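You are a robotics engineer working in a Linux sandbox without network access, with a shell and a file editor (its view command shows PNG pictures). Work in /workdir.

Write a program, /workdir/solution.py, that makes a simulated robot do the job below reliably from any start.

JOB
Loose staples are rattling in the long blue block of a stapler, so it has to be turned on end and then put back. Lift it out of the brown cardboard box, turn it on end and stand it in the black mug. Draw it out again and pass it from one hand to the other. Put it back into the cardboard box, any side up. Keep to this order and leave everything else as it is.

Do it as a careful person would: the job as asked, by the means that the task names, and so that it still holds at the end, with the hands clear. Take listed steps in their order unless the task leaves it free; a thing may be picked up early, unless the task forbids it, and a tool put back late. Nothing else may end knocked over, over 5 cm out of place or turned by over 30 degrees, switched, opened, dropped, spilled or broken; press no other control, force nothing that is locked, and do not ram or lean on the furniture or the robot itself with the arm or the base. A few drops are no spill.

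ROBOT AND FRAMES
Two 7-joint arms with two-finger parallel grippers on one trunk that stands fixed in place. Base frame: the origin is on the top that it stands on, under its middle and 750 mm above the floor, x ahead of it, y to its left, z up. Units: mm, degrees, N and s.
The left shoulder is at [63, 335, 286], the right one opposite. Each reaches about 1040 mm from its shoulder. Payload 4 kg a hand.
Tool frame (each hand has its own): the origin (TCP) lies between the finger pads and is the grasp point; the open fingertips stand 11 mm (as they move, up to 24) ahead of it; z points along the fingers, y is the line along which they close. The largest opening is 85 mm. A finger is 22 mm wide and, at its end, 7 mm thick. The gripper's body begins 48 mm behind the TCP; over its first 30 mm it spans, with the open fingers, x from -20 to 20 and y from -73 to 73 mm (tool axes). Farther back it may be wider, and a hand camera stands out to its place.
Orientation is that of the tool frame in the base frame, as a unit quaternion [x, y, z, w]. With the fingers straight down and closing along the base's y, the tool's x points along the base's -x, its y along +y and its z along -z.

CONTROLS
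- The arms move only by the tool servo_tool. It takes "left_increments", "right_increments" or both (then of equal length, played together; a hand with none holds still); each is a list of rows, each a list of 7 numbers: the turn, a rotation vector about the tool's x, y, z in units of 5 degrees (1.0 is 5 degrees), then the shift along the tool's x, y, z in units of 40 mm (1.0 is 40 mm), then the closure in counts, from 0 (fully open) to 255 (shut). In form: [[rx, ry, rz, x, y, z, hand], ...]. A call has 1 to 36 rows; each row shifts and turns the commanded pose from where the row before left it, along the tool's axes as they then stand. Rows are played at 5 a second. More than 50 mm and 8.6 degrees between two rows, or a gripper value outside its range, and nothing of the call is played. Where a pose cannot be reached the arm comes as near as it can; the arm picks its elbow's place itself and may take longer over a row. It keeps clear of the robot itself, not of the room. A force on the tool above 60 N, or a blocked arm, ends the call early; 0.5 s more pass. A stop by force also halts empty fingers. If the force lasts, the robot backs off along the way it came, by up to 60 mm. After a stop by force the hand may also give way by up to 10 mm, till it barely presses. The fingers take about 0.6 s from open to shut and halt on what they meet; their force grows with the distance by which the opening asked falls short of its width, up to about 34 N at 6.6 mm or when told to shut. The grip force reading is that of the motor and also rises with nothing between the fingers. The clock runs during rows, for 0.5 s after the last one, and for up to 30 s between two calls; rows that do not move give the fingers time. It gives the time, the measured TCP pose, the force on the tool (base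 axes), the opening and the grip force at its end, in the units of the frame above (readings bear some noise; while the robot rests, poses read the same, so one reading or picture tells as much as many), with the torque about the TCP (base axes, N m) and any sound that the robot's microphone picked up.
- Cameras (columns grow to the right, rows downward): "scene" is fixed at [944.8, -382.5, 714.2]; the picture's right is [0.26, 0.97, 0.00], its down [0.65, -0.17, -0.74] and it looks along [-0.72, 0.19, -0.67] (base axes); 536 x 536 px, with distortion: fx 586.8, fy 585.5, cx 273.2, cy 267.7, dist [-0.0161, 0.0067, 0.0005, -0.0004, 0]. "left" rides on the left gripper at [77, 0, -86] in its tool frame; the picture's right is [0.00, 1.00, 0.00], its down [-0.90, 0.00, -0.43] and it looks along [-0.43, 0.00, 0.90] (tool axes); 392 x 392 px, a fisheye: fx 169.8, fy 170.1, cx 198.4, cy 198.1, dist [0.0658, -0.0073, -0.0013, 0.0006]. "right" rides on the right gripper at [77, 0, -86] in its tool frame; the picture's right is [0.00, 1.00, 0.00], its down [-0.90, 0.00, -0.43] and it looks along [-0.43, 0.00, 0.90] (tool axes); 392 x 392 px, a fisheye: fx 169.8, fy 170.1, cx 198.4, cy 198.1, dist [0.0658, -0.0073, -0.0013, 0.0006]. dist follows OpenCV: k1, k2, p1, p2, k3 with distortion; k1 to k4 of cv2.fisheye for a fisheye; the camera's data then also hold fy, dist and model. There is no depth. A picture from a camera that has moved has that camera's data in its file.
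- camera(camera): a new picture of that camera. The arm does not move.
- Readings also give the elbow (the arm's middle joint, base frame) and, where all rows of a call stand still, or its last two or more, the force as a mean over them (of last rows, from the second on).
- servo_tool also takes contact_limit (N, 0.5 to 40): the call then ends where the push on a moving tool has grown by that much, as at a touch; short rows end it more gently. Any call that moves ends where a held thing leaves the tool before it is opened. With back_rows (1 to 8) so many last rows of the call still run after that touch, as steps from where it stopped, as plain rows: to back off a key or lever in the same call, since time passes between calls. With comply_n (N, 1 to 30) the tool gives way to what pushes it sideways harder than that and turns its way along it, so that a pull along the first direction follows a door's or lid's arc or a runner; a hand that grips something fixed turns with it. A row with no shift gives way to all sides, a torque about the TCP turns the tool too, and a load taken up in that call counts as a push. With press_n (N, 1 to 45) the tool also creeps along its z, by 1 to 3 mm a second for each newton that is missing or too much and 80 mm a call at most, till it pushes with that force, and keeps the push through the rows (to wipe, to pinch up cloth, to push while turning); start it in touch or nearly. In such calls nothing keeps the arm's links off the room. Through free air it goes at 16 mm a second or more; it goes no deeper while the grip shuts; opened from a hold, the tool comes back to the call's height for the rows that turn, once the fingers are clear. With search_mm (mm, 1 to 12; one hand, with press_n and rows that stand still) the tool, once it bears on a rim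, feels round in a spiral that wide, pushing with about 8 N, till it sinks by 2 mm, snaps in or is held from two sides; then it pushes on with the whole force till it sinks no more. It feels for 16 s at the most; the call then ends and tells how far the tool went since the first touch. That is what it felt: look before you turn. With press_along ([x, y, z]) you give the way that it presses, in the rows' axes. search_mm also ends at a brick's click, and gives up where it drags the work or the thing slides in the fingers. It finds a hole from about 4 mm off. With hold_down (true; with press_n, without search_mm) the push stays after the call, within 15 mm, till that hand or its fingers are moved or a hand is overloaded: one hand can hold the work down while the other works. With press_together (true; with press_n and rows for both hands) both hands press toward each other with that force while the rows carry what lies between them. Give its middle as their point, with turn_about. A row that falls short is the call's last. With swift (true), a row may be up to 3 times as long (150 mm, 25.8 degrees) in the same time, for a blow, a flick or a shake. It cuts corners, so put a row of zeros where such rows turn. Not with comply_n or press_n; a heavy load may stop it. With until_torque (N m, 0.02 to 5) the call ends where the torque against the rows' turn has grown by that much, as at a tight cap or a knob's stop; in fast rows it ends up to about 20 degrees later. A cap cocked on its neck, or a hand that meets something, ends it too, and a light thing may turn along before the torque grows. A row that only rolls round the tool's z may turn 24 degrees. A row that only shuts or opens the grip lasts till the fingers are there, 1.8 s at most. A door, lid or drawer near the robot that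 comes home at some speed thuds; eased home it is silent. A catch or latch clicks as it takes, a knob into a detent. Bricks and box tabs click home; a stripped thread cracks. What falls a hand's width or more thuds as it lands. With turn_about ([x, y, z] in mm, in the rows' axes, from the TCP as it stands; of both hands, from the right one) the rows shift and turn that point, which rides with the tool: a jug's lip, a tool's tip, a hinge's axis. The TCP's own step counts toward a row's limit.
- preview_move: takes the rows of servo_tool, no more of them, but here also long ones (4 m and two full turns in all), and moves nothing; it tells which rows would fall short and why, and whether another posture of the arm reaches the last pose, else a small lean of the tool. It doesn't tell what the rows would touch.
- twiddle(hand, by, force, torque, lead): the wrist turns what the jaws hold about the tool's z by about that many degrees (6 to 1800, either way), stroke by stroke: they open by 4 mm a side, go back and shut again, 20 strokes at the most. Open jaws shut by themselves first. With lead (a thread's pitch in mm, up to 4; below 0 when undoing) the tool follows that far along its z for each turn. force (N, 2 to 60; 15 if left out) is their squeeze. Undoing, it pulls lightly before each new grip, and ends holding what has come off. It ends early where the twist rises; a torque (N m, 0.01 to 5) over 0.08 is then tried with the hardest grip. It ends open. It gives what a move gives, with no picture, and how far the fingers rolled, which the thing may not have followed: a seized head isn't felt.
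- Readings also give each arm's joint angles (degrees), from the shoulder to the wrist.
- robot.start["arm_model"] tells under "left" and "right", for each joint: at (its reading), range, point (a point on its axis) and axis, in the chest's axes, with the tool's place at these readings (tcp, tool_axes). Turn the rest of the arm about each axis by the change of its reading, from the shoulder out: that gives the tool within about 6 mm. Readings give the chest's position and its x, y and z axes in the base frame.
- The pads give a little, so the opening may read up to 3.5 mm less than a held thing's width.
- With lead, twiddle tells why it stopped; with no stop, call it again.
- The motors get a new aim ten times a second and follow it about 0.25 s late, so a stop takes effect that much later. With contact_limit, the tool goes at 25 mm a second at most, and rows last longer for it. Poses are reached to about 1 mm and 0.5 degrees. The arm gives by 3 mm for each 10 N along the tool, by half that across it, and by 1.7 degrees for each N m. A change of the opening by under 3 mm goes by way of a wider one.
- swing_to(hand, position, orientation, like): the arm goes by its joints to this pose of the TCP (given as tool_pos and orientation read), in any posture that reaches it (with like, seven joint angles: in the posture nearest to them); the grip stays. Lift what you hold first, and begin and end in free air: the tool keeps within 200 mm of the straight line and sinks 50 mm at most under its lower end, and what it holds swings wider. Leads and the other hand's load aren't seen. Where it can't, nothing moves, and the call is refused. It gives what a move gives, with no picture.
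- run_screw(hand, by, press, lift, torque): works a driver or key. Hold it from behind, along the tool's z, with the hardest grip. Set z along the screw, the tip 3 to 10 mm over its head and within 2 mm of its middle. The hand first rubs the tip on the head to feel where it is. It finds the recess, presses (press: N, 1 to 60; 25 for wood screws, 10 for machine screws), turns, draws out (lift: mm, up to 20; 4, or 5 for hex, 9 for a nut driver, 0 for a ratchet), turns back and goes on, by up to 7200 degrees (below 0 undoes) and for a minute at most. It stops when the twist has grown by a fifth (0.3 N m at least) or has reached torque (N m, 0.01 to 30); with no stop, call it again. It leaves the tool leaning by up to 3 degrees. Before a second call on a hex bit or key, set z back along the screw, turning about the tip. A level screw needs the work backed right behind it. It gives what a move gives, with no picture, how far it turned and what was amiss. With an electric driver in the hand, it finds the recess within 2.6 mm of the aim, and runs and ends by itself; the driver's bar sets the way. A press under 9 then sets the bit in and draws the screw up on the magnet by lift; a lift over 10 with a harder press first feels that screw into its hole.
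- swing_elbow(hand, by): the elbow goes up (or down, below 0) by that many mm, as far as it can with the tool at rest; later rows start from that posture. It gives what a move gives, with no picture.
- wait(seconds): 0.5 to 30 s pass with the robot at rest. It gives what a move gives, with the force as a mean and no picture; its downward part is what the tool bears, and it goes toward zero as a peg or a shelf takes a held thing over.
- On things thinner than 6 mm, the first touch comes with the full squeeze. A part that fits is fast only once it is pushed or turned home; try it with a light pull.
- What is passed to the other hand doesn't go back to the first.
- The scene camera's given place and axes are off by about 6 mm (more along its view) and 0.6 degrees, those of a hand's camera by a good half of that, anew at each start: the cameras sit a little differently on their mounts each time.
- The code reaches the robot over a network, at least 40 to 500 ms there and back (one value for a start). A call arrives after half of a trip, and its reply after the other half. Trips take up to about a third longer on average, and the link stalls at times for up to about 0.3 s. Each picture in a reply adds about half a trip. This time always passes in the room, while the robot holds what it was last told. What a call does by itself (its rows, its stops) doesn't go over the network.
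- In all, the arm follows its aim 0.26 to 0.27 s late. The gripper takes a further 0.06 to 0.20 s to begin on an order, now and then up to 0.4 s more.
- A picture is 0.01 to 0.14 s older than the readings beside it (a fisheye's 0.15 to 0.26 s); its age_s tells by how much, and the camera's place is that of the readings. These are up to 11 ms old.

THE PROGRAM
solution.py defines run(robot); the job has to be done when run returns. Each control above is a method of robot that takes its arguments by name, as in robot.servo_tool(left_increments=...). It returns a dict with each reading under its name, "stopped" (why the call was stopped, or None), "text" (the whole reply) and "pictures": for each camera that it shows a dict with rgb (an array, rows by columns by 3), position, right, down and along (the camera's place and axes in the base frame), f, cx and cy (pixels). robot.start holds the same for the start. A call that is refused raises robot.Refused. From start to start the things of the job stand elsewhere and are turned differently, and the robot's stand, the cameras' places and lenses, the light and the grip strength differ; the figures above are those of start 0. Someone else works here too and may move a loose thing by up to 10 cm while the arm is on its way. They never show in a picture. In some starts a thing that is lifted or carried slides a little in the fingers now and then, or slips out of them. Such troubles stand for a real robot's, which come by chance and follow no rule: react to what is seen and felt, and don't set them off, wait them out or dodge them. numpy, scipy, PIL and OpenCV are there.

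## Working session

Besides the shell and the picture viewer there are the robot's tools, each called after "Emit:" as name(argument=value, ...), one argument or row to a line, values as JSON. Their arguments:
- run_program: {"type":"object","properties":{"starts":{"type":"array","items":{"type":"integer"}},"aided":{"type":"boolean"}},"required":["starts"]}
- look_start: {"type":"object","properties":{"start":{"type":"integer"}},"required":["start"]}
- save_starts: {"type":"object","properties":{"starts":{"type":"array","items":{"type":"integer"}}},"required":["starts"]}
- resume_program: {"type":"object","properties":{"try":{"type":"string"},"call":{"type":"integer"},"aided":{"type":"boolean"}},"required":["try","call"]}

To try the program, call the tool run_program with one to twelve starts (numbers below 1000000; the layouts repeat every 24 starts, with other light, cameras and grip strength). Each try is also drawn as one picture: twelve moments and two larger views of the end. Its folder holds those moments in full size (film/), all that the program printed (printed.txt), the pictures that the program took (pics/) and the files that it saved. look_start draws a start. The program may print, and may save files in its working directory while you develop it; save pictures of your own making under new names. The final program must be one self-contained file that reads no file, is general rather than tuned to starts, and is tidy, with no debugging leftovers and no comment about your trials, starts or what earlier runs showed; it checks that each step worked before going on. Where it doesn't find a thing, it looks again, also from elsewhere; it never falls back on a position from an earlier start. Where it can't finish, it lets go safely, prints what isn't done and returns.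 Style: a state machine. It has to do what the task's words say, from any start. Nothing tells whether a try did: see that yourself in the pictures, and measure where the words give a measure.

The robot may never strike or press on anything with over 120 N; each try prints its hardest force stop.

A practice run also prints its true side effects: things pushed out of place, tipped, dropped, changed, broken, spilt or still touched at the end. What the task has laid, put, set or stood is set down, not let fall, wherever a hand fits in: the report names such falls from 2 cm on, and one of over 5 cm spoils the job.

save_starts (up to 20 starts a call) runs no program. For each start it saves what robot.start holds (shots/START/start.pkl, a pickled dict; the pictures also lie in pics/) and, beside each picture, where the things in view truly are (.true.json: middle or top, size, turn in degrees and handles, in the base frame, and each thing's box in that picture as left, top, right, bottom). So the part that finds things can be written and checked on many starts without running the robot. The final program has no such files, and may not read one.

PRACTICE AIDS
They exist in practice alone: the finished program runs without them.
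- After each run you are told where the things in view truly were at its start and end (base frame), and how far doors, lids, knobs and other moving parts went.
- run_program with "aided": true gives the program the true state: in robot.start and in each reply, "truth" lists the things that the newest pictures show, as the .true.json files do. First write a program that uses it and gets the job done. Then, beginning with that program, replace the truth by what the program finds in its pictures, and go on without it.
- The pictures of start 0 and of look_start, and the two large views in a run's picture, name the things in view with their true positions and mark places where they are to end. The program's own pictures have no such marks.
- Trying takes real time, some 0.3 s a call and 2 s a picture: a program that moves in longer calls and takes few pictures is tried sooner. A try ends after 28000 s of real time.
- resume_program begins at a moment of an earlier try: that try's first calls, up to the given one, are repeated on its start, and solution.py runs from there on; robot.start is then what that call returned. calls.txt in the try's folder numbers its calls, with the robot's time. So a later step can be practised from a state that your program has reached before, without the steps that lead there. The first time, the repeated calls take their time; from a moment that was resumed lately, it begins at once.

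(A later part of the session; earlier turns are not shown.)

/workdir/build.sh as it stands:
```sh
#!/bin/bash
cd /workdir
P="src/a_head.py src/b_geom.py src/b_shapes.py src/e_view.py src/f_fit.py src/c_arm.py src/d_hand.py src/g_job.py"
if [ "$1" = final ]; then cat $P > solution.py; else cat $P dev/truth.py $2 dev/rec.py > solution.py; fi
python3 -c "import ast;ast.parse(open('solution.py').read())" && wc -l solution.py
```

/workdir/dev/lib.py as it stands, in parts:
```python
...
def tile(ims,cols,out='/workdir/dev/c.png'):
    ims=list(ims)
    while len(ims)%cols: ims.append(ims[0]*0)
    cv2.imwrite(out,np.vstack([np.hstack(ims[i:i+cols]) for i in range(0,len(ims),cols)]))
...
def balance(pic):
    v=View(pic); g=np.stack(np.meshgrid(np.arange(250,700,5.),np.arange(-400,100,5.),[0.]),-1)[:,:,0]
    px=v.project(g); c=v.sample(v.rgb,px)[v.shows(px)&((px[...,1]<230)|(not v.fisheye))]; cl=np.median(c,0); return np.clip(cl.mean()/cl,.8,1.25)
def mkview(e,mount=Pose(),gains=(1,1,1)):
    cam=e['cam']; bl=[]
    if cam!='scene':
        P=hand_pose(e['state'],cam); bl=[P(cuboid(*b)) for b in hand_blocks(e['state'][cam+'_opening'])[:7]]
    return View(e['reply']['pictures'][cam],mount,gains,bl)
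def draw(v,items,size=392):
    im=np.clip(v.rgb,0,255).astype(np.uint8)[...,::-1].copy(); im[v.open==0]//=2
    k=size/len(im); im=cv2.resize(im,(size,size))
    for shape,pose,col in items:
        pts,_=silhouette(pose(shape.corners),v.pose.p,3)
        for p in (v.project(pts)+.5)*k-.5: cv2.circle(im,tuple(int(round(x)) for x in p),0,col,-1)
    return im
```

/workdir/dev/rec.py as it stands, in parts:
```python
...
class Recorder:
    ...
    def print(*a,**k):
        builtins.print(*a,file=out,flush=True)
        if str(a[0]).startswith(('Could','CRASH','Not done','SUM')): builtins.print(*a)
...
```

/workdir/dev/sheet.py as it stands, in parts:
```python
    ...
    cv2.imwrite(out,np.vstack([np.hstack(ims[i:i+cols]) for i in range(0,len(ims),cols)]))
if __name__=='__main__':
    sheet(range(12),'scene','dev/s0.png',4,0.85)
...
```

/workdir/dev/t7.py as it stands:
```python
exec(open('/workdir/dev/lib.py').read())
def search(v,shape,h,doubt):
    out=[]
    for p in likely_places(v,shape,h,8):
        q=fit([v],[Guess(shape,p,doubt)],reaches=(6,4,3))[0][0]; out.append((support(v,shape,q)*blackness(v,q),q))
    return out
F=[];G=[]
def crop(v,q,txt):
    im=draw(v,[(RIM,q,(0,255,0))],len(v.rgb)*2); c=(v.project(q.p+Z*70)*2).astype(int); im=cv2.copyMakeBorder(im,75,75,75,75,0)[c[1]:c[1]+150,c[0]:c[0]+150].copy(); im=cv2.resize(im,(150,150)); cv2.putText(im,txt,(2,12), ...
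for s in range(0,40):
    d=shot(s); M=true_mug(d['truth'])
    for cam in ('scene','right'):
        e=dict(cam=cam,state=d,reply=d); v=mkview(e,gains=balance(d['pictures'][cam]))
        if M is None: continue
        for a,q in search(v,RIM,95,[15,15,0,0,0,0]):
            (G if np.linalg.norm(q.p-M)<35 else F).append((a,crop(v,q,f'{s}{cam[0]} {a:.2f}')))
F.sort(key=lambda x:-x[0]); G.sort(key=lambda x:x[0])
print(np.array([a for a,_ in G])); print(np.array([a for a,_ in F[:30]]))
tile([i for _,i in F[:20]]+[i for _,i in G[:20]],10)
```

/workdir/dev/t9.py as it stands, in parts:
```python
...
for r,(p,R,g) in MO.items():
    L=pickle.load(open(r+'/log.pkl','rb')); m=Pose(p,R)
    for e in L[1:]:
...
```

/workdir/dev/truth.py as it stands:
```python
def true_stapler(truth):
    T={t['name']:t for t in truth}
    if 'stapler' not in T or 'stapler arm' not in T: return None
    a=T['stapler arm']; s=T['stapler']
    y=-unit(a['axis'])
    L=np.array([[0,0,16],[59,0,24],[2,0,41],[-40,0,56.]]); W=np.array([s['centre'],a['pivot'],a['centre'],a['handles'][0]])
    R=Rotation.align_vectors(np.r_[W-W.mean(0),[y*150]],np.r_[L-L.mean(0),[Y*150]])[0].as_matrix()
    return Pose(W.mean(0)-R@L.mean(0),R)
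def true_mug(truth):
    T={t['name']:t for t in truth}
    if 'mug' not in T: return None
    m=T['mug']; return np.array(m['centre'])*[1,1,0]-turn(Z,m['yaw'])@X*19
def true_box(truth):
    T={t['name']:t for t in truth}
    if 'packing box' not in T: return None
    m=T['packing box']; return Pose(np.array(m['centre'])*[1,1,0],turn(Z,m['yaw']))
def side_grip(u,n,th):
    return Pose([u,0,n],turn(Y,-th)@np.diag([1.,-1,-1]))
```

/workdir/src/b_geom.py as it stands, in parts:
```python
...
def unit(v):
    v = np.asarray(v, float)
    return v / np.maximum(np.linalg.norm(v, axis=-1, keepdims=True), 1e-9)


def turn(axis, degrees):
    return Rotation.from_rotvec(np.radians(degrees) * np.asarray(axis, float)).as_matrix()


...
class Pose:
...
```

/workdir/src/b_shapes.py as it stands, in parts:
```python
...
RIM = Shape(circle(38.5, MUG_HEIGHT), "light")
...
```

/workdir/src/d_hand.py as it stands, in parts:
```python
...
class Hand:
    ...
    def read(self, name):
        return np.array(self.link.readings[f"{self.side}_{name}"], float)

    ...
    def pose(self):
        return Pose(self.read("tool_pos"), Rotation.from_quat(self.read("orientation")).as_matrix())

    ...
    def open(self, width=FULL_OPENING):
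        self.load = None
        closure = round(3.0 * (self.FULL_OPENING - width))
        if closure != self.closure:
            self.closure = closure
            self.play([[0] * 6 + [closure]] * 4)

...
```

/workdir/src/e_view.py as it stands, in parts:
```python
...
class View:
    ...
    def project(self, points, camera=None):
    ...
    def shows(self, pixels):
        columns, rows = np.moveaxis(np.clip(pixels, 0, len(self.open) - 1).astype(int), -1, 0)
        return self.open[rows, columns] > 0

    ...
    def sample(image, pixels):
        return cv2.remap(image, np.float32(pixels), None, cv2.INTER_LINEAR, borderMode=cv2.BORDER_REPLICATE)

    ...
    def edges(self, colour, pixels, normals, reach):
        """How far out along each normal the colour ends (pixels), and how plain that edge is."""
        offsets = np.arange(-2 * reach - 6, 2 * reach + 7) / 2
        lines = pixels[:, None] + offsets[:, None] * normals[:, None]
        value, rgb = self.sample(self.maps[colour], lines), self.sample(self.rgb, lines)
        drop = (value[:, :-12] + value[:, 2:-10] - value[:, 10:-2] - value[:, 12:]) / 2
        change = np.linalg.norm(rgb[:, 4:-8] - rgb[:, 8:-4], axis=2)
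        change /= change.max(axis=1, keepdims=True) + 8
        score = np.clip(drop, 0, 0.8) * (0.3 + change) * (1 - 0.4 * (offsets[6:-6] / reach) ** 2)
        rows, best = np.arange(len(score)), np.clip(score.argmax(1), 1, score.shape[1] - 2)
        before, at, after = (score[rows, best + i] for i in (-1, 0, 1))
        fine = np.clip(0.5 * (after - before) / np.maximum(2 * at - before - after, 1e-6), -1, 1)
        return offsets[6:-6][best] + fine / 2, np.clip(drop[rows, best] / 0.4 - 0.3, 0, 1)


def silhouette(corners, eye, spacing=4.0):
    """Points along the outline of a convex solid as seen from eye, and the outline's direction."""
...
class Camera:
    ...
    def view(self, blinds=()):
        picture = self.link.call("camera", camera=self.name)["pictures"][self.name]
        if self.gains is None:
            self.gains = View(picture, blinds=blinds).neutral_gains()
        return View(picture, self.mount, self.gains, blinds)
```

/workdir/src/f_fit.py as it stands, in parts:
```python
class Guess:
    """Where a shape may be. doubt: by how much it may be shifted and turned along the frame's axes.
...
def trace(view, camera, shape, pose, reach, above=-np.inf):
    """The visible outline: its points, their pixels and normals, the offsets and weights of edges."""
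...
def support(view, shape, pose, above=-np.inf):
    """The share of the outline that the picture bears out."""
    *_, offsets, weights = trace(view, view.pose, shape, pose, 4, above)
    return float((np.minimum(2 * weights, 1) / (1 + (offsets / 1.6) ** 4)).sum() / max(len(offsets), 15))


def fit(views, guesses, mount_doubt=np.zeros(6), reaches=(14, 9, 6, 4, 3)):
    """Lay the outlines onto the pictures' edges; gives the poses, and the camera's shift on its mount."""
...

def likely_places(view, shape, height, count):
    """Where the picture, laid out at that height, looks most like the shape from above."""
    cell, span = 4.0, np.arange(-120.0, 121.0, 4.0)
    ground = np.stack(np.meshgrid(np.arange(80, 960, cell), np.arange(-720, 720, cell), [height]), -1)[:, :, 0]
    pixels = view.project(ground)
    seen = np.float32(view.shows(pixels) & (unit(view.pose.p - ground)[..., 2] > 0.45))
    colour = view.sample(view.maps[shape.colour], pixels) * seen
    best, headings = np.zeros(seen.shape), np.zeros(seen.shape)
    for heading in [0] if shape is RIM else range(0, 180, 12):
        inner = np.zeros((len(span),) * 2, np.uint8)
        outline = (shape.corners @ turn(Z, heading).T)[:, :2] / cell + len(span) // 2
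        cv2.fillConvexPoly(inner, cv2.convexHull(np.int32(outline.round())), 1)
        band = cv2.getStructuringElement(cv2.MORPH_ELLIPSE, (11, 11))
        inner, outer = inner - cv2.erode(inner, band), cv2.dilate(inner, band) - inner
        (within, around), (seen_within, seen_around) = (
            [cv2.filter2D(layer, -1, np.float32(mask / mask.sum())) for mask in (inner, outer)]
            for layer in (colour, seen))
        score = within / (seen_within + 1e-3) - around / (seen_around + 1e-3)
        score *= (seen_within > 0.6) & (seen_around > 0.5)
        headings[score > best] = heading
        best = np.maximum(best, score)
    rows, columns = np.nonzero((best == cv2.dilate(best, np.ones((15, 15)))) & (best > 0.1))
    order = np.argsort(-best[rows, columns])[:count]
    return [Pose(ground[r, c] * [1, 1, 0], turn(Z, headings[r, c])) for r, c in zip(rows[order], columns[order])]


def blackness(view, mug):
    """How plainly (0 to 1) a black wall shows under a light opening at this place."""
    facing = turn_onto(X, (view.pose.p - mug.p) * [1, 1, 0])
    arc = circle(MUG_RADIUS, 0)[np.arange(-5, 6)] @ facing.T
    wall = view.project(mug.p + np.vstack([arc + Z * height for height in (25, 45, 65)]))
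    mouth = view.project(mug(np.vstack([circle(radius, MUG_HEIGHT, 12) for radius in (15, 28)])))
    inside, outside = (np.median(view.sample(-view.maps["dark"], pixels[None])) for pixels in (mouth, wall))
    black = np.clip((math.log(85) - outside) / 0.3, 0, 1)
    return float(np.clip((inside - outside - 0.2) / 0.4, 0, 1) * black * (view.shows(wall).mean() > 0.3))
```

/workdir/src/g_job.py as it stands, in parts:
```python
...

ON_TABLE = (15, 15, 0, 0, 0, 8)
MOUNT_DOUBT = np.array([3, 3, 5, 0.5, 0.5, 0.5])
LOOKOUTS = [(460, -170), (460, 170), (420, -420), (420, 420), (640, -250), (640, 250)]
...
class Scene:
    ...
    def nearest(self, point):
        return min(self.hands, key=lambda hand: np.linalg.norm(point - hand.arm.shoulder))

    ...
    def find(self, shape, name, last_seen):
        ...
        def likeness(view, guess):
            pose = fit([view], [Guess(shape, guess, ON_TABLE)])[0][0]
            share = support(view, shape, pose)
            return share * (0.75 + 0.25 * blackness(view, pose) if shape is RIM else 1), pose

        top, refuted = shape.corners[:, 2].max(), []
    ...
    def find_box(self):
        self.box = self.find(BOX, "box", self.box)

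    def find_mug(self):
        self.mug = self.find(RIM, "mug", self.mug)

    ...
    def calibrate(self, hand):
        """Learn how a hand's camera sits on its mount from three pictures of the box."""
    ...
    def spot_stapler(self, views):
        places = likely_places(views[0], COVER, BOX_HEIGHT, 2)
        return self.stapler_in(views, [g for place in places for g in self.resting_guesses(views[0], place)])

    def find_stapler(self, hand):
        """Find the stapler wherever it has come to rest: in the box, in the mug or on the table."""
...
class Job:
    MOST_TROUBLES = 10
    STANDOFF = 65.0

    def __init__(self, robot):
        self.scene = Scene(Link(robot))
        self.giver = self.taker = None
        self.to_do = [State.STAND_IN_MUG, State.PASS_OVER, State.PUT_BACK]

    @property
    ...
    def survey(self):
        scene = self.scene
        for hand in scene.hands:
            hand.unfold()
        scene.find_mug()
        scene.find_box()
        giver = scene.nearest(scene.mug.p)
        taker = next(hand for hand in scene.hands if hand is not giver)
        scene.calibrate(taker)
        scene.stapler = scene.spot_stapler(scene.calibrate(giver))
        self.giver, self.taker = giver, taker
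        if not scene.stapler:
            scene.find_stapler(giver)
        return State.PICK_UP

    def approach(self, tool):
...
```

```bash
cd /workdir && head -24 runs/010_start3/log.txt | cut -c1-200; cat > dev/show.py <<'EOF'
exec(open('/workdir/dev/lib.py').read())
def load(run):
    L=pickle.load(open(glob.glob(f'/workdir/runs/{run}*')[0]+'/log.pkl','rb')); return {e['n']:e for e in L[1:]}
def ev(e):
    p,R,g=e['calib']; return mkview(e,Pose(p,R),g if g is not None else balance(e['reply']['pictures'][e['cam']]))
if __name__=='__main__' and len(sys.argv)>1:
    L=load(sys.argv[1]); ns=[int(a) for a in sys.argv[2:]] or list(L)[:30]; ims=[]
    for n in ns:
        e=L[n]; im=cv2.resize(e['reply']['pictures'][e['cam']]['rgb'][...,::-1],(392,392) if len(ns)<=8 else (280,280),interpolation=cv2.INTER_AREA).copy()
        cv2.putText(im,f"{n} {e['cam'][0]} {e['note'][-26:]}",(2,12),0,0.45,(0,0,255),1); ims.append(im)
    tile(ims,min(len(ims),4 if len(ns)<=8 else 6))
EOF
python3 dev/show.py 010_start3 $(grep ' see ' runs/010_start3/log.txt | head -4 | sed 's/ *#\([0-9]*\).*/\1/')
```

```text
  #1 7 swi r n=0 p=[500 -364 320] F=[0.3 -0.6 -0.1] op=85.0 J=[-3 18 2 82 0 80 1] ez=684 
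  #2 15 swi l n=0 p=[500 362 320] F=[-0.9 -1.2 0.5] op=85.0 J=[-4 18 1 82 0 80 0] ez=688 
  #3 18 ser r n=9 p=[460 -170 300] F=[-0.2 0.1 -0.4] op=85.0 J=[15 18 -10 87 3 76 -3] ez=684 
  #4 see right survey/find_mug
      S* [510. -30.   4.] [ 0.  1. -0.] [0. 0. 1.] arm [-0.0]
  #5 21 ser r n=9 p=[502 -363 319] F=[0.4 -0.6 0.4] op=85.0 J=[-4 18 1 82 -1 80 1] ez=685 
  #6 24 ser l n=12 p=[396 101 251] F=[0.0 -0.2 1.0] op=85.0 J=[24 17 -14 97 4 66 -19] ez=686 
  #7 see left survey/find_mug
      S* [510. -30.   4.] [ 0.  1. -0.] [0. 0. 1.] arm [-0.0]
  #8 26 ser l n=7 p=[508 111 248] F=[0.7 -0.2 -0.6] op=85.0 J=[20 29 -10 80 5 72 -15] ez=656 
  #9 see left survey/find_mug
      S* [510. -30.   4.] [ 0.  1. -0.] [0. 0. 1.] arm [-0.0]
  #10 see scene survey/find_mug
      S* [510. -30.   4.] [ 0.  1. -0.] [0. 0. 1.] arm [-0.0]
  #11 30 ser l n=11 p=[498 362 321] F=[0.3 -0.4 0.1] op=85.0 J=[-5 18 -1 82 0 80 0] ez=687 
  #12 32 ser r n=6 p=[546 -381 250] F=[0.1 -0.5 0.7] op=85.0 J=[-6 27 0 82 0 72 12] ez=661 
  #13 see right survey/find_mug
     
  #14 34 ser r n=6 p=[498 -364 320] F=[-0.2 0.8 0.3] op=85.0 J=[-3 18 2 83 0 79 1] ez=687 
  #15 37 ser l n=9 p=[462 170 300] F=[-0.2 -0.2 0.1] op=85.0 J=[13 18 -12 86 4 76 -4] ez=684 
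  #16 see left survey/find_mug
      S* [510. -30.   4.] [ 0.  1. -0.] [0. 0. 1.] arm [-0.0]
  #17 40 ser l n=9 p=[500 364 319] F=[-0.2 -0.3 0.6] op=85.0 J=[-5 18 0 82 0 80 0] ez=685 
  #18 42 ser r n=6 p=[422 -421 301] F=[-0.1 0.3 0.3] op=85.0 J=[-10 10 6 97 -1 73 1] ez=701 
```

View /workdir/dev/c.png

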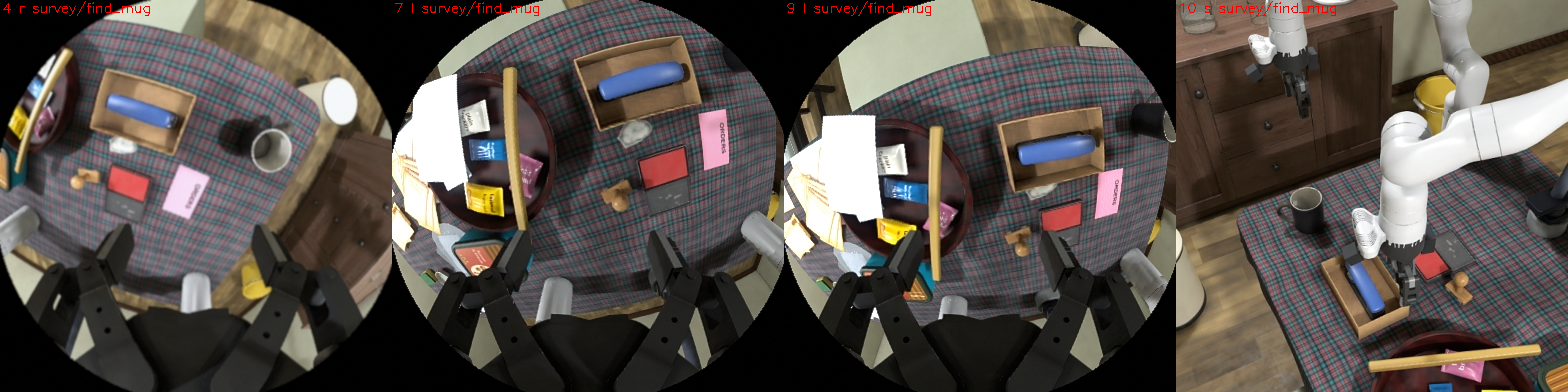

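```bash
cd /workdir && cat > dev/t10.py <<'EOF'
exec(open('/workdir/dev/show.py').read().split("if __name__")[0])
L=load('010_start3'); ims=[]
for n in (4,10,13):
    e=L[n]; v=ev(e); M=true_mug(e['reply']['truth']); print(n,M)
    for p in likely_places(v,RIM,95,12):
        q=fit([v],[Guess(RIM,p,ON_TABLE)])[0][0]; print('   ',p.p[:2],q.p[:2].round(),round(support(v,RIM,q),2),round(blackness(v,q),2))
    q=fit([v],[Guess(RIM,Pose(M),ON_TABLE)],reaches=(5,3))[0][0]; print('  true',q.p-M,support(v,RIM,q),blackness(v,q))
    im=draw(v,[(RIM,q,(0,255,0))],len(v.rgb)*4); c=(v.project(q.p+Z*70)*4).astype(int); ims.append(cv2.copyMakeBorder(im,200,200,200,200,0)[c[1]:c[1]+400,c[0]:c[0]+400])
tile(ims,3)
EOF
python3 dev/t10.py
```

```text
4 [ 535.38 -283.88    0.  ]
    [ 696. -380.] [ 696. -382.] 0.39 0.0
    [ 160. -280.] [ 167. -279.] 0.62 0.0
    [424. 196.] [431. 194.] 0.6 1.0
    [540. 160.] [530. 163.] 0.4 1.0
    [476. 188.] [475. 185.] 0.32 1.0
    [532. 196.] [533. 209.] 0.72 0.0
    [332. 260.] [328. 263.] 0.5 0.31
    [ 412. -164.] [ 414. -163.] 0.32 0.0
    [700. -20.] [700. -20.] 0.48 0.0
    [196. 292.] [203. 286.] 0.28 0.0
    [508.  44.] [502.  47.] 0.37 0.0
    [424. -24.] [426. -28.] 0.32 0.0
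  true [0.45 3.64 0.  ] 0.6796358107808266 1.0
10 [ 535.38 -283.88    0.  ]
    [ 164. -432.] [ 163. -429.] 0.4 0.0
    [448. 256.] [450. 259.] 0.43 0.0
    [  84. -624.] [  76. -631.] 0.37 1.0
    [ 536. -284.] [ 536. -281.] 0.8 1.0
    [368. -76.] [366. -78.] 0.29 0.42
    [  80. -480.] [  68. -477.] 0.36 0.0
    [ 868. -132.] [ 869. -132.] 0.38 0.0
    [ 460. -100.] [ 458. -103.] 0.36 0.0
    [ 660. -292.] [ 662. -290.] 0.34 0.0
    [  80. -232.] [  82. -231.] 0.19 0.0
    [ 444. -152.] [ 449. -155.] 0.42 0.0
    [  80. -316.] [  80. -315.] 0.1 0.0
  true [0.76 2.63 0.  ] 0.8048337496541831 1.0
13 [ 535.38 -283.88    0.  ]
    [ 744. -504.] [ 740. -502.] 0.55 0.0
    [ 200. -332.] [ 208. -333.] 0.72 0.0
    [ 540. -276.] [ 542. -278.] 0.72 1.0
    [ 456. -212.] [ 446. -217.] 0.46 0.0
    [ 724. -156.] [ 722. -154.] 0.51 0.0
    [548. -16.] [557. -25.] 0.55 0.0
    [420.  32.] [417.  36.] 0.16 0.0
    [ 524. -504.] [ 526. -505.] 0.27 0.0
    [ 244. -252.] [ 239. -247.] 0.44 0.0
    [ 644. -276.] [ 646. -278.] 0.31 0.0
    [604.   0.] [610.   1.] 0.27 0.0
    [504. -88.] [504. -90.] 0.4 0.0
  true [6.67 5.85 0.  ] 0.7280767770262428 1.0
```

View /workdir/dev/c.png

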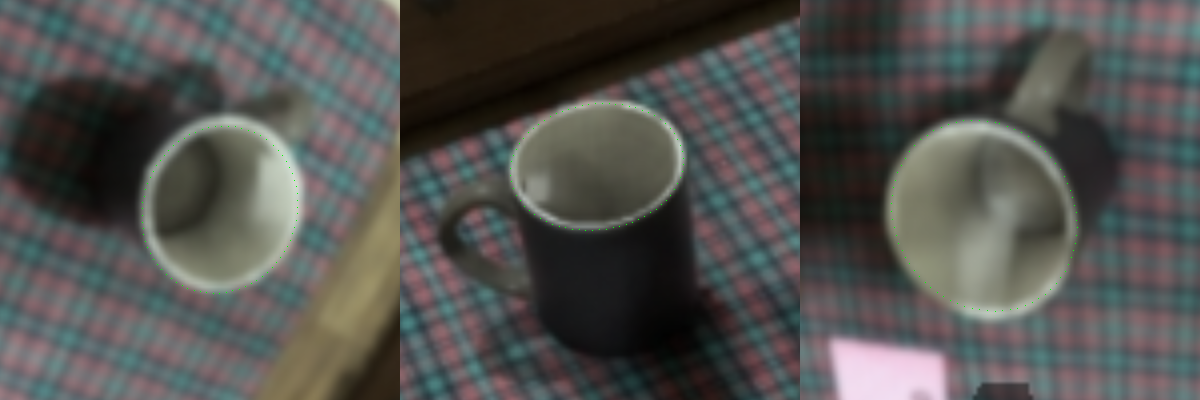

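```bash
cd /workdir && python3 - <<'EOF'
s=open('/workdir/src/e_view.py').read()
s=s.replace('''        drop = (value[:, :-12] + value[:, 2:-10] - value[:, 10:-2] - value[:, 12:]) / 2
''','''        drop = np.maximum(value[:, 1:-11], value[:, 4:-8]) - (value[:, 10:-2] + value[:, 12:]) / 2
''')
open('/workdir/src/e_view.py','w').write(s)
s=open('/workdir/src/f_fit.py').read()
a=s.index('def likely_places'); b=s.index('def blackness')
s=s[:a]+'''def likely_places(view, shape, height, count):
    """Where the picture, laid out at that height, has the most edges along the shape's outline."""
    cell, border = 3.0, 45
    ground = np.stack(np.meshgrid(np.arange(100, 920, cell), np.arange(-700, 700, cell), [height]), -1)[:, :, 0]
    pixels = view.project(ground)
    seen = view.shows(pixels) & (unit(view.pose.p - ground)[..., 2] > 0.45)
    colour = view.sample(view.maps[shape.colour], pixels)
    inside = np.pad(np.where(seen, cv2.dilate(colour, np.ones((3, 3))), -9), border, constant_values=-9)
    outside = np.pad(np.where(seen, cv2.blur(colour, (3, 3)), 9), border, constant_values=9)
    points, along = silhouette(shape.corners * [1, 1, 0], Z * 2000, 2.0)
    points, along = (part[np.linspace(0, len(part) - 1, 32).astype(int)] for part in (points, along))
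    outward = np.cross(along, Z) * np.sign(np.cross(along, Z)[0] @ points[0])

    def shifted(layer, by):
        column, row = np.round(by[:2] / cell).astype(int) + border
        return layer[row:row + seen.shape[0], column:column + seen.shape[1]]

    best, headings = np.zeros(seen.shape, np.float32), np.zeros(seen.shape)
    for heading in [0] if shape is RIM else range(0, 180, 6):
        R = turn(Z, heading)
        score = sum(np.clip(shifted(inside, R @ (p - 3 * n)) - shifted(outside, R @ (p + 7 * n)), 0.1, 0.5)
                    for p, n in zip(points, outward)) / len(points)
        headings[score > best] = heading
        best = np.maximum(best, score)
    best = cv2.GaussianBlur(best, (0, 0), 0.7)
    rows, columns = np.nonzero((best == cv2.dilate(best, np.ones((15, 15)))) & (best > 0.2))
    order = np.argsort(-best[rows, columns])[:count]
    return [Pose(ground[r, c] * [1, 1, 0], turn(Z, headings[r, c])) for r, c in zip(rows[order], columns[order])]


'''+s[b:]
open('/workdir/src/f_fit.py','w').write(s)
EOF
sed -i 's/RIM,95,12/RIM,95,4/' dev/t10.py; python3 dev/t10.py; python3 dev/t5.py | cut -c1-150;  python3 dev/t8.py | head -8 | cut -c1-200; python3 dev/t7.py
```

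```text
4 [ 535.38 -283.88    0.  ]
    [ 538. -280.] [ 540. -278.] 0.79 1.0
    [430. 197.] [431. 195.] 0.6 1.0
    [334. 260.] [328. 263.] 0.49 0.3
    [478. 191.] [484. 198.] 0.49 1.0
  true [3.66 5.65 0.  ] 0.8069450591142219 1.0
10 [ 535.38 -283.88    0.  ]
    [ 535. -283.] [ 536. -282.] 0.93 1.0
    [415. 266.] [414. 268.] 0.33 0.0
    [ 589. -298.] [ 597. -288.] 0.44 0.0
    [394. 182.] [384. 174.] 0.42 1.0
  true [0.33 2.03 0.  ] 0.9262189793729935 1.0
13 [ 535.38 -283.88    0.  ]
    [ 742. -502.] [ 740. -502.] 0.55 0.0
    [ 538. -277.] [ 542. -277.] 0.79 1.0
    [ 205. -334.] [ 209. -333.] 0.72 0.0
    [553. -19.] [558. -25.] 0.54 0.0
  true [6.58 6.38 0.  ] 0.8104922331627881 1.0
_start1 0.8 [1. 8.] [1. 5.] | [-1.3  -0.27] [0.09 1.57 0.06] m [-2.01 -1.98 -0.25 -0.71  0.25 -0.01] [0.92 1.   0.88 1.   0.91 1.  ]
start10 0.8 [0. 5.] [0. 2.] | [-0.39  0.22] [0.35 0.78 0.07] m [-0.84 -1.95 -0.41 -0.54  0.07 -0.02] [0.9  1.   0.91 1.   0.92 1.  ]
start11 0.9 [-5.  5.] [-5.  2.] | [0.09 0.43] [0.28 0.01 0.25] m [ 0.2  -0.51 -0.03 -0.08 -0.06 -0.22] [0.91 1.   0.9  1.   0.93 1.  ]
start12 0.9 [-3.  2.] [-3. -1.] | [0.04 0.39] [0.64 0.19 0.12] m [-0.17 -0.39 -0.4  -0.05  0.04 -0.23] [0.76 1.   0.78 1.   0.94 0.98]
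_start2 0.9 [ 0. -1.] [ 0. -4.] | [ 0.03 -1.67] [-1.32  0.12  0.25] m [-0.4   3.64  0.08  0.75  0.15 -0.27] [0.83 1.   0.82 1.   0.89 0.99]
_start3 0.8 [4. 8.] [4. 5.] | [0.3  0.09] [ 0.39  0.07 -0.32] m [ 0.24 -0.59 -0.12 -0.11 -0.15  0.31] [0.91 1.   0.86 1.   0.96 0.99]
_start4 0.7 [1. 4.] [1. 1.] | [-0.05  0.84] [0.85 0.14 0.1 ] m [ 0.2  -2.19 -0.24 -0.46 -0.13 -0.12] [0.95 1.   0.95 1.   0.94 1.  ]
_start7 0.8 [ 3. -2.] [ 3. -5.] | [ 1.22 -0.42] [-0.39 -1.11 -0.03] m [ 1.55  2.56  0.18  0.77 -0.17 -0.03] [0.92 1.   0.88 1.   0.94 0.99]
_start9 0.8 [-3.  5.] [-3.  2.] | [ 0.08 -0.55] [-0.6   0.02  0.11] m [-0.35  1.63  0.03  0.35  0.15 -0.1 ] [0.94 1.   0.87 1.   0.92 0.99]
_start1 mug [-2.  -0.4] 1.00 0.0 hover [-1.9 -3.3] 0.96 0.0 hover [-1.9 -1.4] 0.81 1.0 hover [-1.9 -2.4] 0.79 1.0 out [-0.7 -3.6] 0.77 1.0
    lift [0.6 2.1 0.6] -0.6 0.99 hover [ 0.2  2.5 -2.4] 0.7 0.95 hover [-0.   2.3 -2.5] 0.9 0.96 out [-0.2  1.8 -2.1] 1.8 0.96 offer [-0.3  1.1 -1. ] 0.8 0.90
start10 mug [0.9 1.5] 1.00 0.0 hover [ 1.6 -1.2] 0.88 0.0 hover [1.  0.3] 0.82 1.0 hover [ 1.5 -0.7] 0.80 1.0 out [ 2.  -0.5] 0.78 1.0
    lift [0.9 1.5 0.5] -0.1 0.99 hover [ 0.6 -0.  -1.4] 1.1 0.99 hover [ 0.3 -0.  -1.5] 1.2 0.99 out [-0.3 -0.4  0. ] -0.2 0.97 offer [0.2 0.2 1.2] -0.8 0.95
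start11 mug [-0.7  1.5] 0.99 0.0
   
start12 mug [-1.2 -0.5] 0.99 0.0 hover [-1.6  0.5] 0.99 0.0 hover [-1.9  0.4] 0.80 1.0 hover [-1.  -0.3] 0.79 1.0 out [-2.   0.4] 0.84 1.0
    lift [0.4 0.3 2. ] -1.3 0.96 hover [ 0.6 -0.1 -1.7] 0.2 0.98 hover [ 0.3 -0.  -1.9] 0.6 0.98 out [ 0.2  0.3 -0.1] -0.9 0.99 offer [-0.6 -0.2 -0. ] 0.1 0.90
[0.   0.   0.   0.   0.   0.   0.   0.   0.01 0.08 0.08 0.13 0.23 0.37 0.47 0.49 0.53 0.55 0.58 0.65 0.67 0.72 0.74 0.79 0.81 0.82 0.84 0.84 0.86 0.88 0.88
 0.89 0.9  0.91 0.92 0.92 0.92 0.95 0.95 0.95 0.96 0.97 0.97 0.97 0.97 0.98 0.98 0.98 0.98 0.98 0.98 0.98 0.98 0.99 0.99 0.99 0.99 0.99 0.99 0.99 0.99 0.99
 0.99 0.99 1.   1.   1.   1.   1.   1.   1.   1.   1.   1.   1.   1.   1.   1.   1.   1.  ]
[0.83 0.71 0.7  0.7  0.69 0.69 0.69 0.68 0.68 0.68 0.68 0.67 0.67 0.66 0.66 0.66 0.66 0.66 0.66 0.65 0.65 0.64 0.64 0.64 0.63 0.63 0.63 0.62 0.62 0.62]
```

```bash
cd /workdir && cat > dev/t10.py <<'EOF'
exec(open('/workdir/dev/show.py').read().split("if __name__")[0])
L=load('010_start3'); ims=[]
for n in (4,13):
    e=L[n]; v=ev(e); M=true_mug(e['reply']['truth']); print(n,M)
    q=fit([v],[Guess(RIM,Pose(M),ON_TABLE)],reaches=(5,3))[0][0]
    pts,px,nr,off,w=trace(v,v.pose,RIM,q,4); print(off.round(1)); print(w.round(1))
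    k=np.arange(-5,6)
    for i in np.argsort(w)[:6]: print(i,np.exp(v.sample(v.maps['light'],(px[i]+k[:,None]*nr[i])[None])[0]).round()-12)
EOF
python3 dev/t10.py
```

```text
4 [ 535.38 -283.88    0.  ]
[ 0.7  0.6  1.4  1.3  1.1  1.6  1.3  1.1  1.3  1.6  1.8  1.2  1.8  1.6  1.6  1.6  1.5  1.6  1.7  1.6  1.5  1.6  1.5  1.5  1.4  1.4  1.2  0.9  0.7  0.6  0.5
  0.4  0.3  0.1  0.3  0.1  0.2  0.1  0.3  0.1  0.5  0.2  0.1 -0.  -0.1  0.   0.1  0.1  0.1  0.2  0.3  0.5  0.4  0.7  0.7  0.8  1.1]
[1.  0.9 1.  1.  0.8 1.  1.  0.9 0.9 1.  1.  0.9 0.8 0.6 0.5 0.6 0.7 0.8 1.  0.6 0.6 0.5 0.8 0.9 1.  1.  1.  0.9 1.  0.7 0.8 0.9 1.  1.  1.  1.  1.  1.  1.
 1.  1.  1.  1.  1.  1.  1.  1.  1.  1.  1.  1.  1.  1.  1.  1.  1.  1. ]
14 [117. 121. 125. 133. 147. 161. 157. 139. 122. 116. 113.]
21 [101. 104. 106. 113. 131. 149. 149. 131. 115. 107. 101.]
20 [104. 106. 108. 113. 131. 151. 146. 120. 102. 100. 105.]
15 [111. 114. 119. 128. 145. 160. 156. 132. 116. 109. 105.]
19 [107. 108. 110. 117. 132. 149. 144. 121. 105. 101. 100.]
13 [123. 129. 134. 141. 154. 167. 159. 135. 117. 109. 112.]
13 [ 535.38 -283.88    0.  ]
[ 0.1 -0.3  0.   0.2  0.3  0.4  0.4  0.4  0.3  0.3  0.2  0.5  0.2  0.2  0.1 -0.1 -0.4  0.1  0.9  1.1  1.1  1.2  1.5  1.7  1.9  1.9  2.3  1.7  2.   1.8  1.5
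  1.8  1.1  1.2  1.3  1.3  1.3  1.2  1.2  1.2  1.3  1.   1.   1.   0.7  0.6  0.4  0.4  0.3  0.3  0.4  0.3  0.4  0.1  0.1  0.1  0.2]
[1.  1.  1.  1.  1.  1.  1.  1.  1.  1.  1.  1.  1.  1.  1.  0.5 0.2 0.6 0.9 0.9 1.  1.  0.7 0.8 0.6 0.7 1.  1.  1.  0.9 0.4 0.3 0.4 0.5 1.  1.  1.  1.  1.
 1.  1.  1.  1.  1.  1.  1.  1.  1.  1.  1.  1.  1.  1.  1.  1.  1.  1. ]
16 [ 82.  86.  93. 101. 103.  90.  74.  79.  93.  99.  98.]
31 [123. 119. 116. 115. 117. 117. 110.  99.  92.  90.  90.]
30 [134. 129. 126. 126. 131. 136. 129. 113. 103. 102. 100.]
32 [116. 116. 116. 117. 118. 116. 105.  92.  87.  89.  93.]
15 [ 71.  75.  83.  97. 102.  86.  68.  67.  77.  82.  80.]
33 [119. 120. 120. 120. 120. 116. 105.  91.  86.  85.  82.]
```

```bash
cd /workdir && python3 - <<'EOF'
s=open('/workdir/src/g_job.py').read()
s=s.replace('''ON_TABLE = (15, 15, 0, 0, 0, 8)
''','''ON_TABLE, FROM_AFAR = (15, 15, 0, 0, 0, 8), (15, 15, 5, 0, 0, 8)
''')
s=s.replace('''            pose = fit([view], [Guess(shape, guess, ON_TABLE)])[0][0]
            share = support(view, shape, pose)
            return share * (0.75 + 0.25 * blackness(view, pose) if shape is RIM else 1), pose
''','''            pose = fit([view], [Guess(shape, guess, FROM_AFAR)])[0][0]
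            share = support(view, shape, pose) * (0.75 + 0.25 * blackness(view, pose) if shape is RIM else 1)
            return share, Pose(pose.p * [1, 1, 0], pose.R)
''')
s=s.replace('''        scene.find_mug()
        scene.find_box()
        giver = scene.nearest(scene.mug.p)
        taker = next(hand for hand in scene.hands if hand is not giver)
        scene.calibrate(taker)
        scene.stapler = scene.spot_stapler(scene.calibrate(giver))
        self.giver, self.taker = giver, taker
        if not scene.stapler:
            scene.find_stapler(giver)
''','''        scene.find_box()
        for hand in reversed(scene.hands):
            views = scene.calibrate(hand)
        scene.stapler = scene.spot_stapler(views)
        scene.find_mug()
        self.giver = scene.nearest(scene.mug.p)
        self.taker = next(hand for hand in scene.hands if hand is not self.giver)
        if not scene.stapler:
            scene.find_stapler(self.giver)
''')
s=s.replace('MOST_TROUBLES = 10','MOST_TROUBLES = 3')
open('/workdir/src/g_job.py','w').write(s)
EOF
./build.sh
```

```text
1190 solution.py
```

Emit:
run_program(
  starts=[3],
  aided=true,
)

```text
start 3: the program ran to its end; ended at 156 s after 75 calls; force stops 0; side effects: none; picture: runs/011_start3/film.png
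truly, at the start (base frame, mm): stapler middle [510.0, -30.0, 20.0], turned 90.0 degrees; mug middle [553.0, -291.0, 48.0], turned -22.0 degrees; packing box middle [510.0, -30.0, 25.0], turned 90.0 degrees; wooden stick middle [438.0, 221.0, 70.0], turned 158.0 degrees; stapler arm middle [510.0, -28.0, 45.0], turned to -0.0 degrees (shut 0.0, open 9.0); fruit bread pack middle [419.0, 227.0, 30.0], turned -135.0 degrees; rubber stamp middle [320.0, 70.0, 39.0], turned 100.0 degrees; index card middle [360.0, -180.0, 1.0], turned 178.0 degrees; wafer pack middle [498.0, 280.0, 20.0], turned 155.0 degrees; wooden bowl middle [490.0, 298.0, 31.0], turned 90.0 degrees; ink pad middle [300.0, -40.0, 8.0], turned 90.0 degrees; cracker pack middle [572.0, 295.0, 27.0], turned 165.0 degrees; cake pack middle [411.0, 347.0, 31.0], turned 150.0 degrees; plain sheet middle [587.0, 367.0, 58.0]; drink sachet middle [509.0, 386.0, 48.0], turned 89.0 degrees; drink sachet middle [511.0, 386.0, 31.0], turned 92.0 degrees
truly, at the end (base frame, mm): stapler middle [510.0, -29.0, 20.0], turned 90.0 degrees; mug middle [553.0, -291.0, 48.0], turned -22.0 degrees; packing box middle [510.0, -30.0, 25.0], turned 90.0 degrees; drink sachet middle [509.0, 386.0, 48.0], turned 89.0 degrees; plain sheet middle [587.0, 367.0, 58.0]; drink sachet middle [511.0, 386.0, 31.0], turned 92.0 degrees; wooden stick middle [438.0, 221.0, 70.0], turned 158.0 degrees; drink sachet middle [512.0, 388.0, 23.0], turned 89.0 degrees; cake pack middle [411.0, 347.0, 31.0], turned 150.0 degrees; drink sachet middle [513.0, 386.0, 14.0], turned 86.0 degrees; wooden bowl middle [490.0, 298.0, 31.0], turned 90.0 degrees; cracker pack middle [572.0, 295.0, 27.0], turned 165.0 degrees; wafer pack middle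 [498.0, 280.0, 20.0], turned 155.0 degrees; fruit bread pack middle [419.0, 227.0, 30.0], turned -135.0 degrees; tub lid middle [270.0, 418.0, 74.0], turned 83.0 degrees; ice cream tub middle [270.0, 418.0, 38.0], turned 83.0 degrees
truly, parts that move: stapler arm turns from 0 (shut) to 9 (open) degrees: -0 at the start, -0 to -0 on the way, -0 at the end
SUM 75 calls 156 s {'ez': 486, 'S': np.float64(5.7)}
```

```bash
cd /workdir && cut -c1-190 runs/011_start3/log.txt | head -110
```

```text
  #1 7 swi r n=0 p=[500 -364 320] F=[0.3 -0.6 -0.1] op=85.0 J=[-3 18 2 82 0 80 1] ez=684 
  #2 15 swi l n=0 p=[500 362 320] F=[-0.9 -1.2 0.5] op=85.0 J=[-4 18 0 82 0 80 0] ez=688 
  #3 18 ser r n=9 p=[460 -170 300] F=[-0.2 0.1 -0.4] op=85.0 J=[15 18 -10 87 3 76 -3] ez=684 
  #4 see right survey/find_box
      S* [510. -30.   4.] [ 0.  1. -0.] [0. 0. 1.] arm [-0.0]
  #5 21 ser r n=8 p=[517 -22 251] F=[0.4 -0.6 0.4] op=85.0 J=[27 36 -13 67 7 78 -5] ez=626 
  #6 see right survey/find_box
      S* [510. -30.   4.] [ 0.  1. -0.] [0. 0. 1.] arm [-0.0] dB [1.9 8.3]
  #7 24 ser r n=13 p=[497 -364 322] F=[-0.1 0.1 0.3] op=85.0 J=[-4 18 1 83 0 79 1] ez=688 
  #8 26 ser r n=2 p=[500 -363 319] F=[-0.2 -0.4 0.1] op=85.0 J=[-4 19 1 82 0 80 0] ez=683 
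  #9 30 ser l n=20 p=[512 -20 241] F=[0.1 -0.2 -0.5] op=85.0 J=[24 42 -29 62 19 80 68] ez=603 
  #10 see left survey/calibrate
      S* [510. -30.   4.] [ 0.  1. -0.] [0. 0. 1.] arm [-0.0] dB [1.9 8.3]
  #11 34 ser l n=14 p=[513 -23 200] F=[0.0 -0.1 0.6] op=85.0 J=[33 42 -10 66 7 73 -4] ez=600 
  #12 see left survey/calibrate
      S* [510. -30.   4.] [ 0.  1. -0.] [0. 0. 1.] arm [-0.0] dB [1.9 8.3]
  #13 38 ser l n=14 p=[512 -22 160] F=[-0.2 -0.6 0.0] op=85.0 J=[43 43 10 71 -7 67 -75] ez=595 
  #14 see left survey/calibrate
      S* [510. -30.   4.] [ 0.  1. -0.] [0. 0. 1.] arm [-0.0] dB [-0.4  0.8]
  #15 42 ser l n=15 p=[496 364 319] F=[0.1 -0.6 -0.3] op=85.0 J=[1 18 8 83 -2 79 2] ez=685 
  #16 43 ser l n=2 p=[501 362 320] F=[0.1 -0.2 -0.6] op=85.0 J=[1 18 8 82 -2 80 2] ez=686 
  #17 46 ser r n=13 p=[511 -30 240] F=[-0.3 -0.5 0.5] op=85.0 J=[35 34 3 71 -2 74 -78] ez=633 
  #18 see right survey/calibrate
      S* [510. -30.   4.] [ 0.  1. -0.] [0. 0. 1.] arm [-0.0] dB [-0.4  0.8]
  #19 50 ser r n=14 p=[509 -29 199] F=[0.3 -0.7 -0.5] op=85.0 J=[24 38 -17 75 11 69 -8] ez=622 
  #20 see right survey/calibrate
      S* [510. -30.   4.] [ 0.  1. -0.] [0. 0. 1.] arm [-0.0] dB [-0.4  0.8]
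  #21 54 ser r n=14 p=[509 -28 161] F=[-0.2 -0.4 0.4] op=85.0 J=[15 44 -35 78 26 67 61] ez=596 
  #22 see right survey/calibrate
      S* [510. -30.   4.] [ 0.  1. -0.] [0. 0. 1.] arm [-0.0] dB [0.7 0.3]
  #23 59 ser r n=16 p=[460 -172 300] F=[-0.5 -0.7 0.2] op=85.0 J=[9 18 -17 87 5 76 -4] ez=684 
  #24 see right survey/find_mug
      S* [510. -30.   4.] [ 0.  1. -0.] [0. 0. 1.] arm [-0.0] dB [0.7 0.3]
  #25 62 ser r n=10 p=[546 -382 250] F=[0.4 0.0 0.3] op=85.0 J=[-12 28 -9 81 4 71 8] ez=660 
  #26 see right survey/find_mug
      S* [510. -30.   4.] [ 0.  1. -0.] [0. 0. 1.] arm [-0.0] dM [ 2.6 -2.9] dB [0.7 0.3]
  #27 64 ser r n=4 p=[546 -383 250] F=[0.2 0.2 0.7] op=60.0 J=[-12 28 -9 82 4 71 8] ez=660 
  #28 69 ser r n=19 p=[508 -105 112] F=[-0.3 -0.5 0.8] op=60.0 J=[-16 44 -41 104 0 32 76] ez=593 
  #29 see right pick_up/track_stapler
      S* [510. -30.   4.] [ 0.  1. -0.] [0. 0. 1.] arm [-0.0] dS [ 0.2 -1.9 -1.4 -1.5 -0.3 -0.2] dM [ 2.6 -2.9] dB [0.7 0.3]
  #30 73 ser r n=17 p=[510 -76 53] F=[-0.3 -0.4 0.1] op=60.0 J=[-10 50 -38 103 3 24 74] ez=558 
  #31 75 ser r n=5 p=[510 -76 54] F=[0.2 -0.4 0.0] op=34.8 J=[-10 50 -38 103 3 24 74] ez=557 
  #32 78 ser r n=8 p=[511 -76 84] F=[-0.1 0.5 -2.4] op=34.8 J=[-11 47 -39 102 2 28 74] ez=572 
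  #33 79 ser r n=4 p=[510 -76 165] F=[-1.2 -0.7 -1.1] op=34.8 J=[-14 39 -43 99 -1 39 71] ez=614 
  #34 see right pick_up/track_load
      S* [511. -69. 106.] [ 0.01  0.72 -0.69] [-0.01  0.69  0.72] arm [-0.0] dS [ 4.8 -0.6 -3.  -0.6 -1.7 -0.5] grip [-46.   0.  38.] 72 dM [ 2.6 -2.9] dB [0.7 0.3]
  #35 83 ser r n=12 p=[540 -264 246] F=[0.6 0.5 -1.4] op=34.8 J=[5 33 -25 79 31 81 56] ez=638 
  #36 see right stand_in_mug/track_load
      S* [ 539. -304.  200.] [-0.01 -0.01 -1.  ] [ 0.01  1.   -0.01] arm [-0.0] dS [ 2.8 -0.9 -2.7 -0.6 -1.1 -0.8] grip [-46.   0.  39.] 71 dM [ 2.1 -0.6] dB [0.7 0.3]
  #37 85 ser r n=2 p=[537 -263 242] F=[0.6 0.1 -2.5] op=34.8 J=[5 33 -25 80 31 81 55] ez=639 
  #38 see right stand_in_mug/track_load
      S* [ 536. -303.  197.] [-0.01 -0.02 -1.  ] [ 0.01  1.   -0.02] arm [-0.0] dS [ 2.9 -1.  -2.1 -0.6 -1.2 -0.1] grip [-46.  -0.  39.] 71 dM [ 1.7 -0.9] dB [0.7 0.3]
  #39 87 ser r n=5 p=[536 -264 223] F=[-0.2 0.2 -1.7] op=34.8 J=[5 34 -24 82 32 78 53] ez=638 
  #40 92 ser r n=26 p=[536 -270 128] F=[0.1 0.3 -1.7] op=34.8 J=[6 40 -22 90 36 65 47] ez=606 STOP: the force on the tool changed by as much as was asked
  #41 94 ser r n=4 p=[536 -268 128] F=[0.3 0.0 0.2] op=60.8 J=[6 40 -22 90 36 65 47] ez=607 
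  #42 96 ser r n=3 p=[535 -245 188] F=[-0.3 0.7 -0.3] op=60.8 J=[8 37 -23 84 33 74 49] ez=626 
  #43 see right stand_in_mug/track_stapler
      S* [ 535. -309.   82.] [-0. -0. -1.] [ 0.01  1.   -0.  ] arm [-0.0] dS [ 1.6 -0.3 -1.  -0.7 -0.3  0.5] dM [ 1.7 -0.9] dB [0.7 0.3]
  #44 98 ser r n=4 p=[535 -245 188] F=[0.9 0.4 -0.5] op=60.8 J=[8 37 -23 84 33 74 49] ez=626 
  #45 100 ser r n=9 p=[538 -203 158] F=[-0.3 -0.5 0.9] op=60.8 J=[36 62 -9 64 49 104 36] ez=486 
  #46 see right pick_up/track_stapler
      S* [ 535. -309.   82.] [-0. -0. -1.] [ 0.01  1.   -0.  ] arm [-0.0] dS [ 1.4 -0.8 -2.7 -0.8 -2.5  0.1] dM [ 1.7 -0.9] dB [0.7 0.3]
  #47 104 ser r n=17 p=[537 -262 129] F=[-0.3 -0.3 0.8] op=60.8 J=[30 59 -8 76 50 94 32] ez=505 
  #48 107 ser r n=5 p=[536 -262 129] F=[-0.2 -0.5 2.2] op=35.0 J=[30 59 -9 76 50 94 33] ez=504 
  #49 109 ser r n=8 p=[536 -263 159] F=[-0.1 0.1 -1.3] op=35.0 J=[30 56 -9 76 50 96 35] ez=524 
  #50 110 ser r n=4 p=[536 -262 239] F=[1.4 -0.6 -0.6] op=35.0 J=[30 49 -10 73 50 102 42] ez=562 
  #51 see right pick_up/track_load
      S* [ 535. -309.  192.] [-0.01  0.   -1.  ] [0.01 1.   0.  ] arm [-0.0] dS [ 0.9 -0.4 -2.8 -0.6  0.5 -0. ] grip [-47.   0.  47.] 31 dM [ 1.7 -0.9] dB [0.7 0.3]
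  #52 115 ser r n=14 p=[509 -67 172] F=[0.0 -0.6 -2.7] op=35.0 J=[6 37 -31 88 11 55 53] ez=628 
  #53 see right pass_over/track_load
      S* [509. -43. 110.] [-0.    0.91 -0.42] [0.01 0.42 0.91] arm [-0.0] dS [ 1.  -1.  -2.5 -0.8 -1.2 -0.2] grip [-48.   0.  46.] 35 dM [ 1.7 -0.9] dB [0.7 0.3]
  #54 117 ser l n=4 p=[501 362 320] F=[0.0 -0.1 0.8] op=60.3 J=[1 18 8 82 -2 80 2] ez=686 
  #55 122 ser l n=21 p=[510 101 248] F=[-0.1 -0.3 0.0] op=60.3 J=[7 28 7 99 -53 66 -62] ez=659 
  #56 123 ser l n=4 p=[509 46 183] F=[0.6 -0.4 0.2] op=60.3 J=[11 34 4 102 -60 55 -57] ez=635 
  #57 124 ser l n=2 p=[510 44 187] F=[-0.1 -0.3 0.7] op=60.3 J=[11 34 3 102 -60 54 -57] ez=638 
  #58 see right pass_over/track_load
      S* [509. -50. 109.] [-0.01  0.85 -0.53] [0.01 0.53 0.85] arm [-0.0] dS [ 1.8 -1.  -2.7 -0.8 -1.5 -0.1] grip [-48.   0.  44.] 42 dM [ 1.7 -0.9] dB [0.7 0.3]
  #59 126 ser l n=2 p=[510 46 171] F=[0.6 -1.0 -0.4] op=60.3 J=[6 38 0 104 -67 56 -47] ez=616 
  #60 130 ser l n=16 p=[509 -5 134] F=[-1.0 0.2 -0.6] op=60.3 J=[10 43 -3 104 -73 50 -44] ez=592 
  #61 132 ser l n=5 p=[509 -5 134] F=[0.7 0.5 0.0] op=35.1 J=[10 43 -3 104 -74 50 -43] ez=594 
  #62 134 ser r n=4 p=[510 -67 172] F=[-0.1 0.4 -0.5] op=61.7 J=[6 37 -31 88 11 55 54] ez=627 
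  #63 135 ser r n=4 p=[512 -84 261] F=[0.5 -0.4 0.1] op=61.7 J=[3 31 -33 80 8 68 56] ez=650 
  #64 139 ser r n=17 p=[498 -365 320] F=[-0.3 -0.1 0.0] op=61.7 J=[-10 18 -7 82 2 80 -2] ez=685 
  #65 see left pass_over/track_load
      S* [509. -53. 108.] [-0.    0.82 -0.57] [0.01 0.57 0.82] arm [-0.0] dS [-2.4 -0.3 -0.5 -0.7  0.5  0. ] grip [25.  0. 49.] -16 dM [ 1.7 -0.9] dB [0.7 0.3]
  #66 141 ser l n=6 p=[511 -4 138] F=[0.0 0.2 -2.0] op=35.1 J=[43 39 23 88 -35 54 -94] ez=608 
  #67 see left put_back/track_load
      S* [510. -28.  88.] [0.01 1.   0.01] [ 0.01 -0.01  1.  ] arm [-0.0] dS [-0.8 -0.3  0.2 -0.6 -0.2  0.2] grip [25. -0. 49.] -16 dM [ 1.7 -0.9] dB [0.7 0.3]
  #68 see left put_back
      S* [510. -28.  88.] [0.01 1.   0.01] [ 0.01 -0.01  1.  ] arm [-0.0] grip [25. -0. 49.] -16 dM [ 1.7 -0.9] dB [-0.2  0.2]
  #69 143 ser l n=2 p=[510 -5 113] F=[0.4 -0.2 -2.4] op=35.1 J=[42 41 21 90 -38 50 -92] ez=604 
  #70 147 ser l n=18 p=[510 -5 53] F=[-0.1 0.1 -0.7] op=35.1 J=[39 46 17 92 -42 42 -86] ez=575 STOP: the force on the tool changed by as much as was asked
  #71 149 ser l n=4 p=[509 -4 53] F=[-0.3 -0.5 0.5] op=59.9 J=[39 46 17 93 -42 42 -86] ez=578 
  #72 151 ser l n=6 p=[511 -6 182] F=[-0.2 -0.4 -0.1] op=59.9 J=[43 36 23 85 -33 59 -97] ez=626 
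  #73 see left check
      S* [510. -29.   4.] [0.01 1.   0.  ] [-0. -0.  1.] arm [-0.0] dM [ 1.7 -0.9] dB [-0.1  0.4]
  #74 see left check/track_stapler
      S* [510. -29.   4.] [0.01 1.   0.  ] [-0. -0.  1.] arm [-0.0] dS [-0.8 -0.  -0.8 -0.3 -0.1  0.2] dM [ 1.7 -0.9] dB [-0.1  0.4]
  #75 156 ser l n=17 p=[500 364 321] F=[-0.4 0.8 0.2] op=59.9 J=[7 18 16 82 -5 80 5] ez=684 
Done: the stapler stood in the mug, changed hands and is back in the box.
SUM 75 calls 156 s {'ez': 486, 'S': np.float64(5.7)}
```

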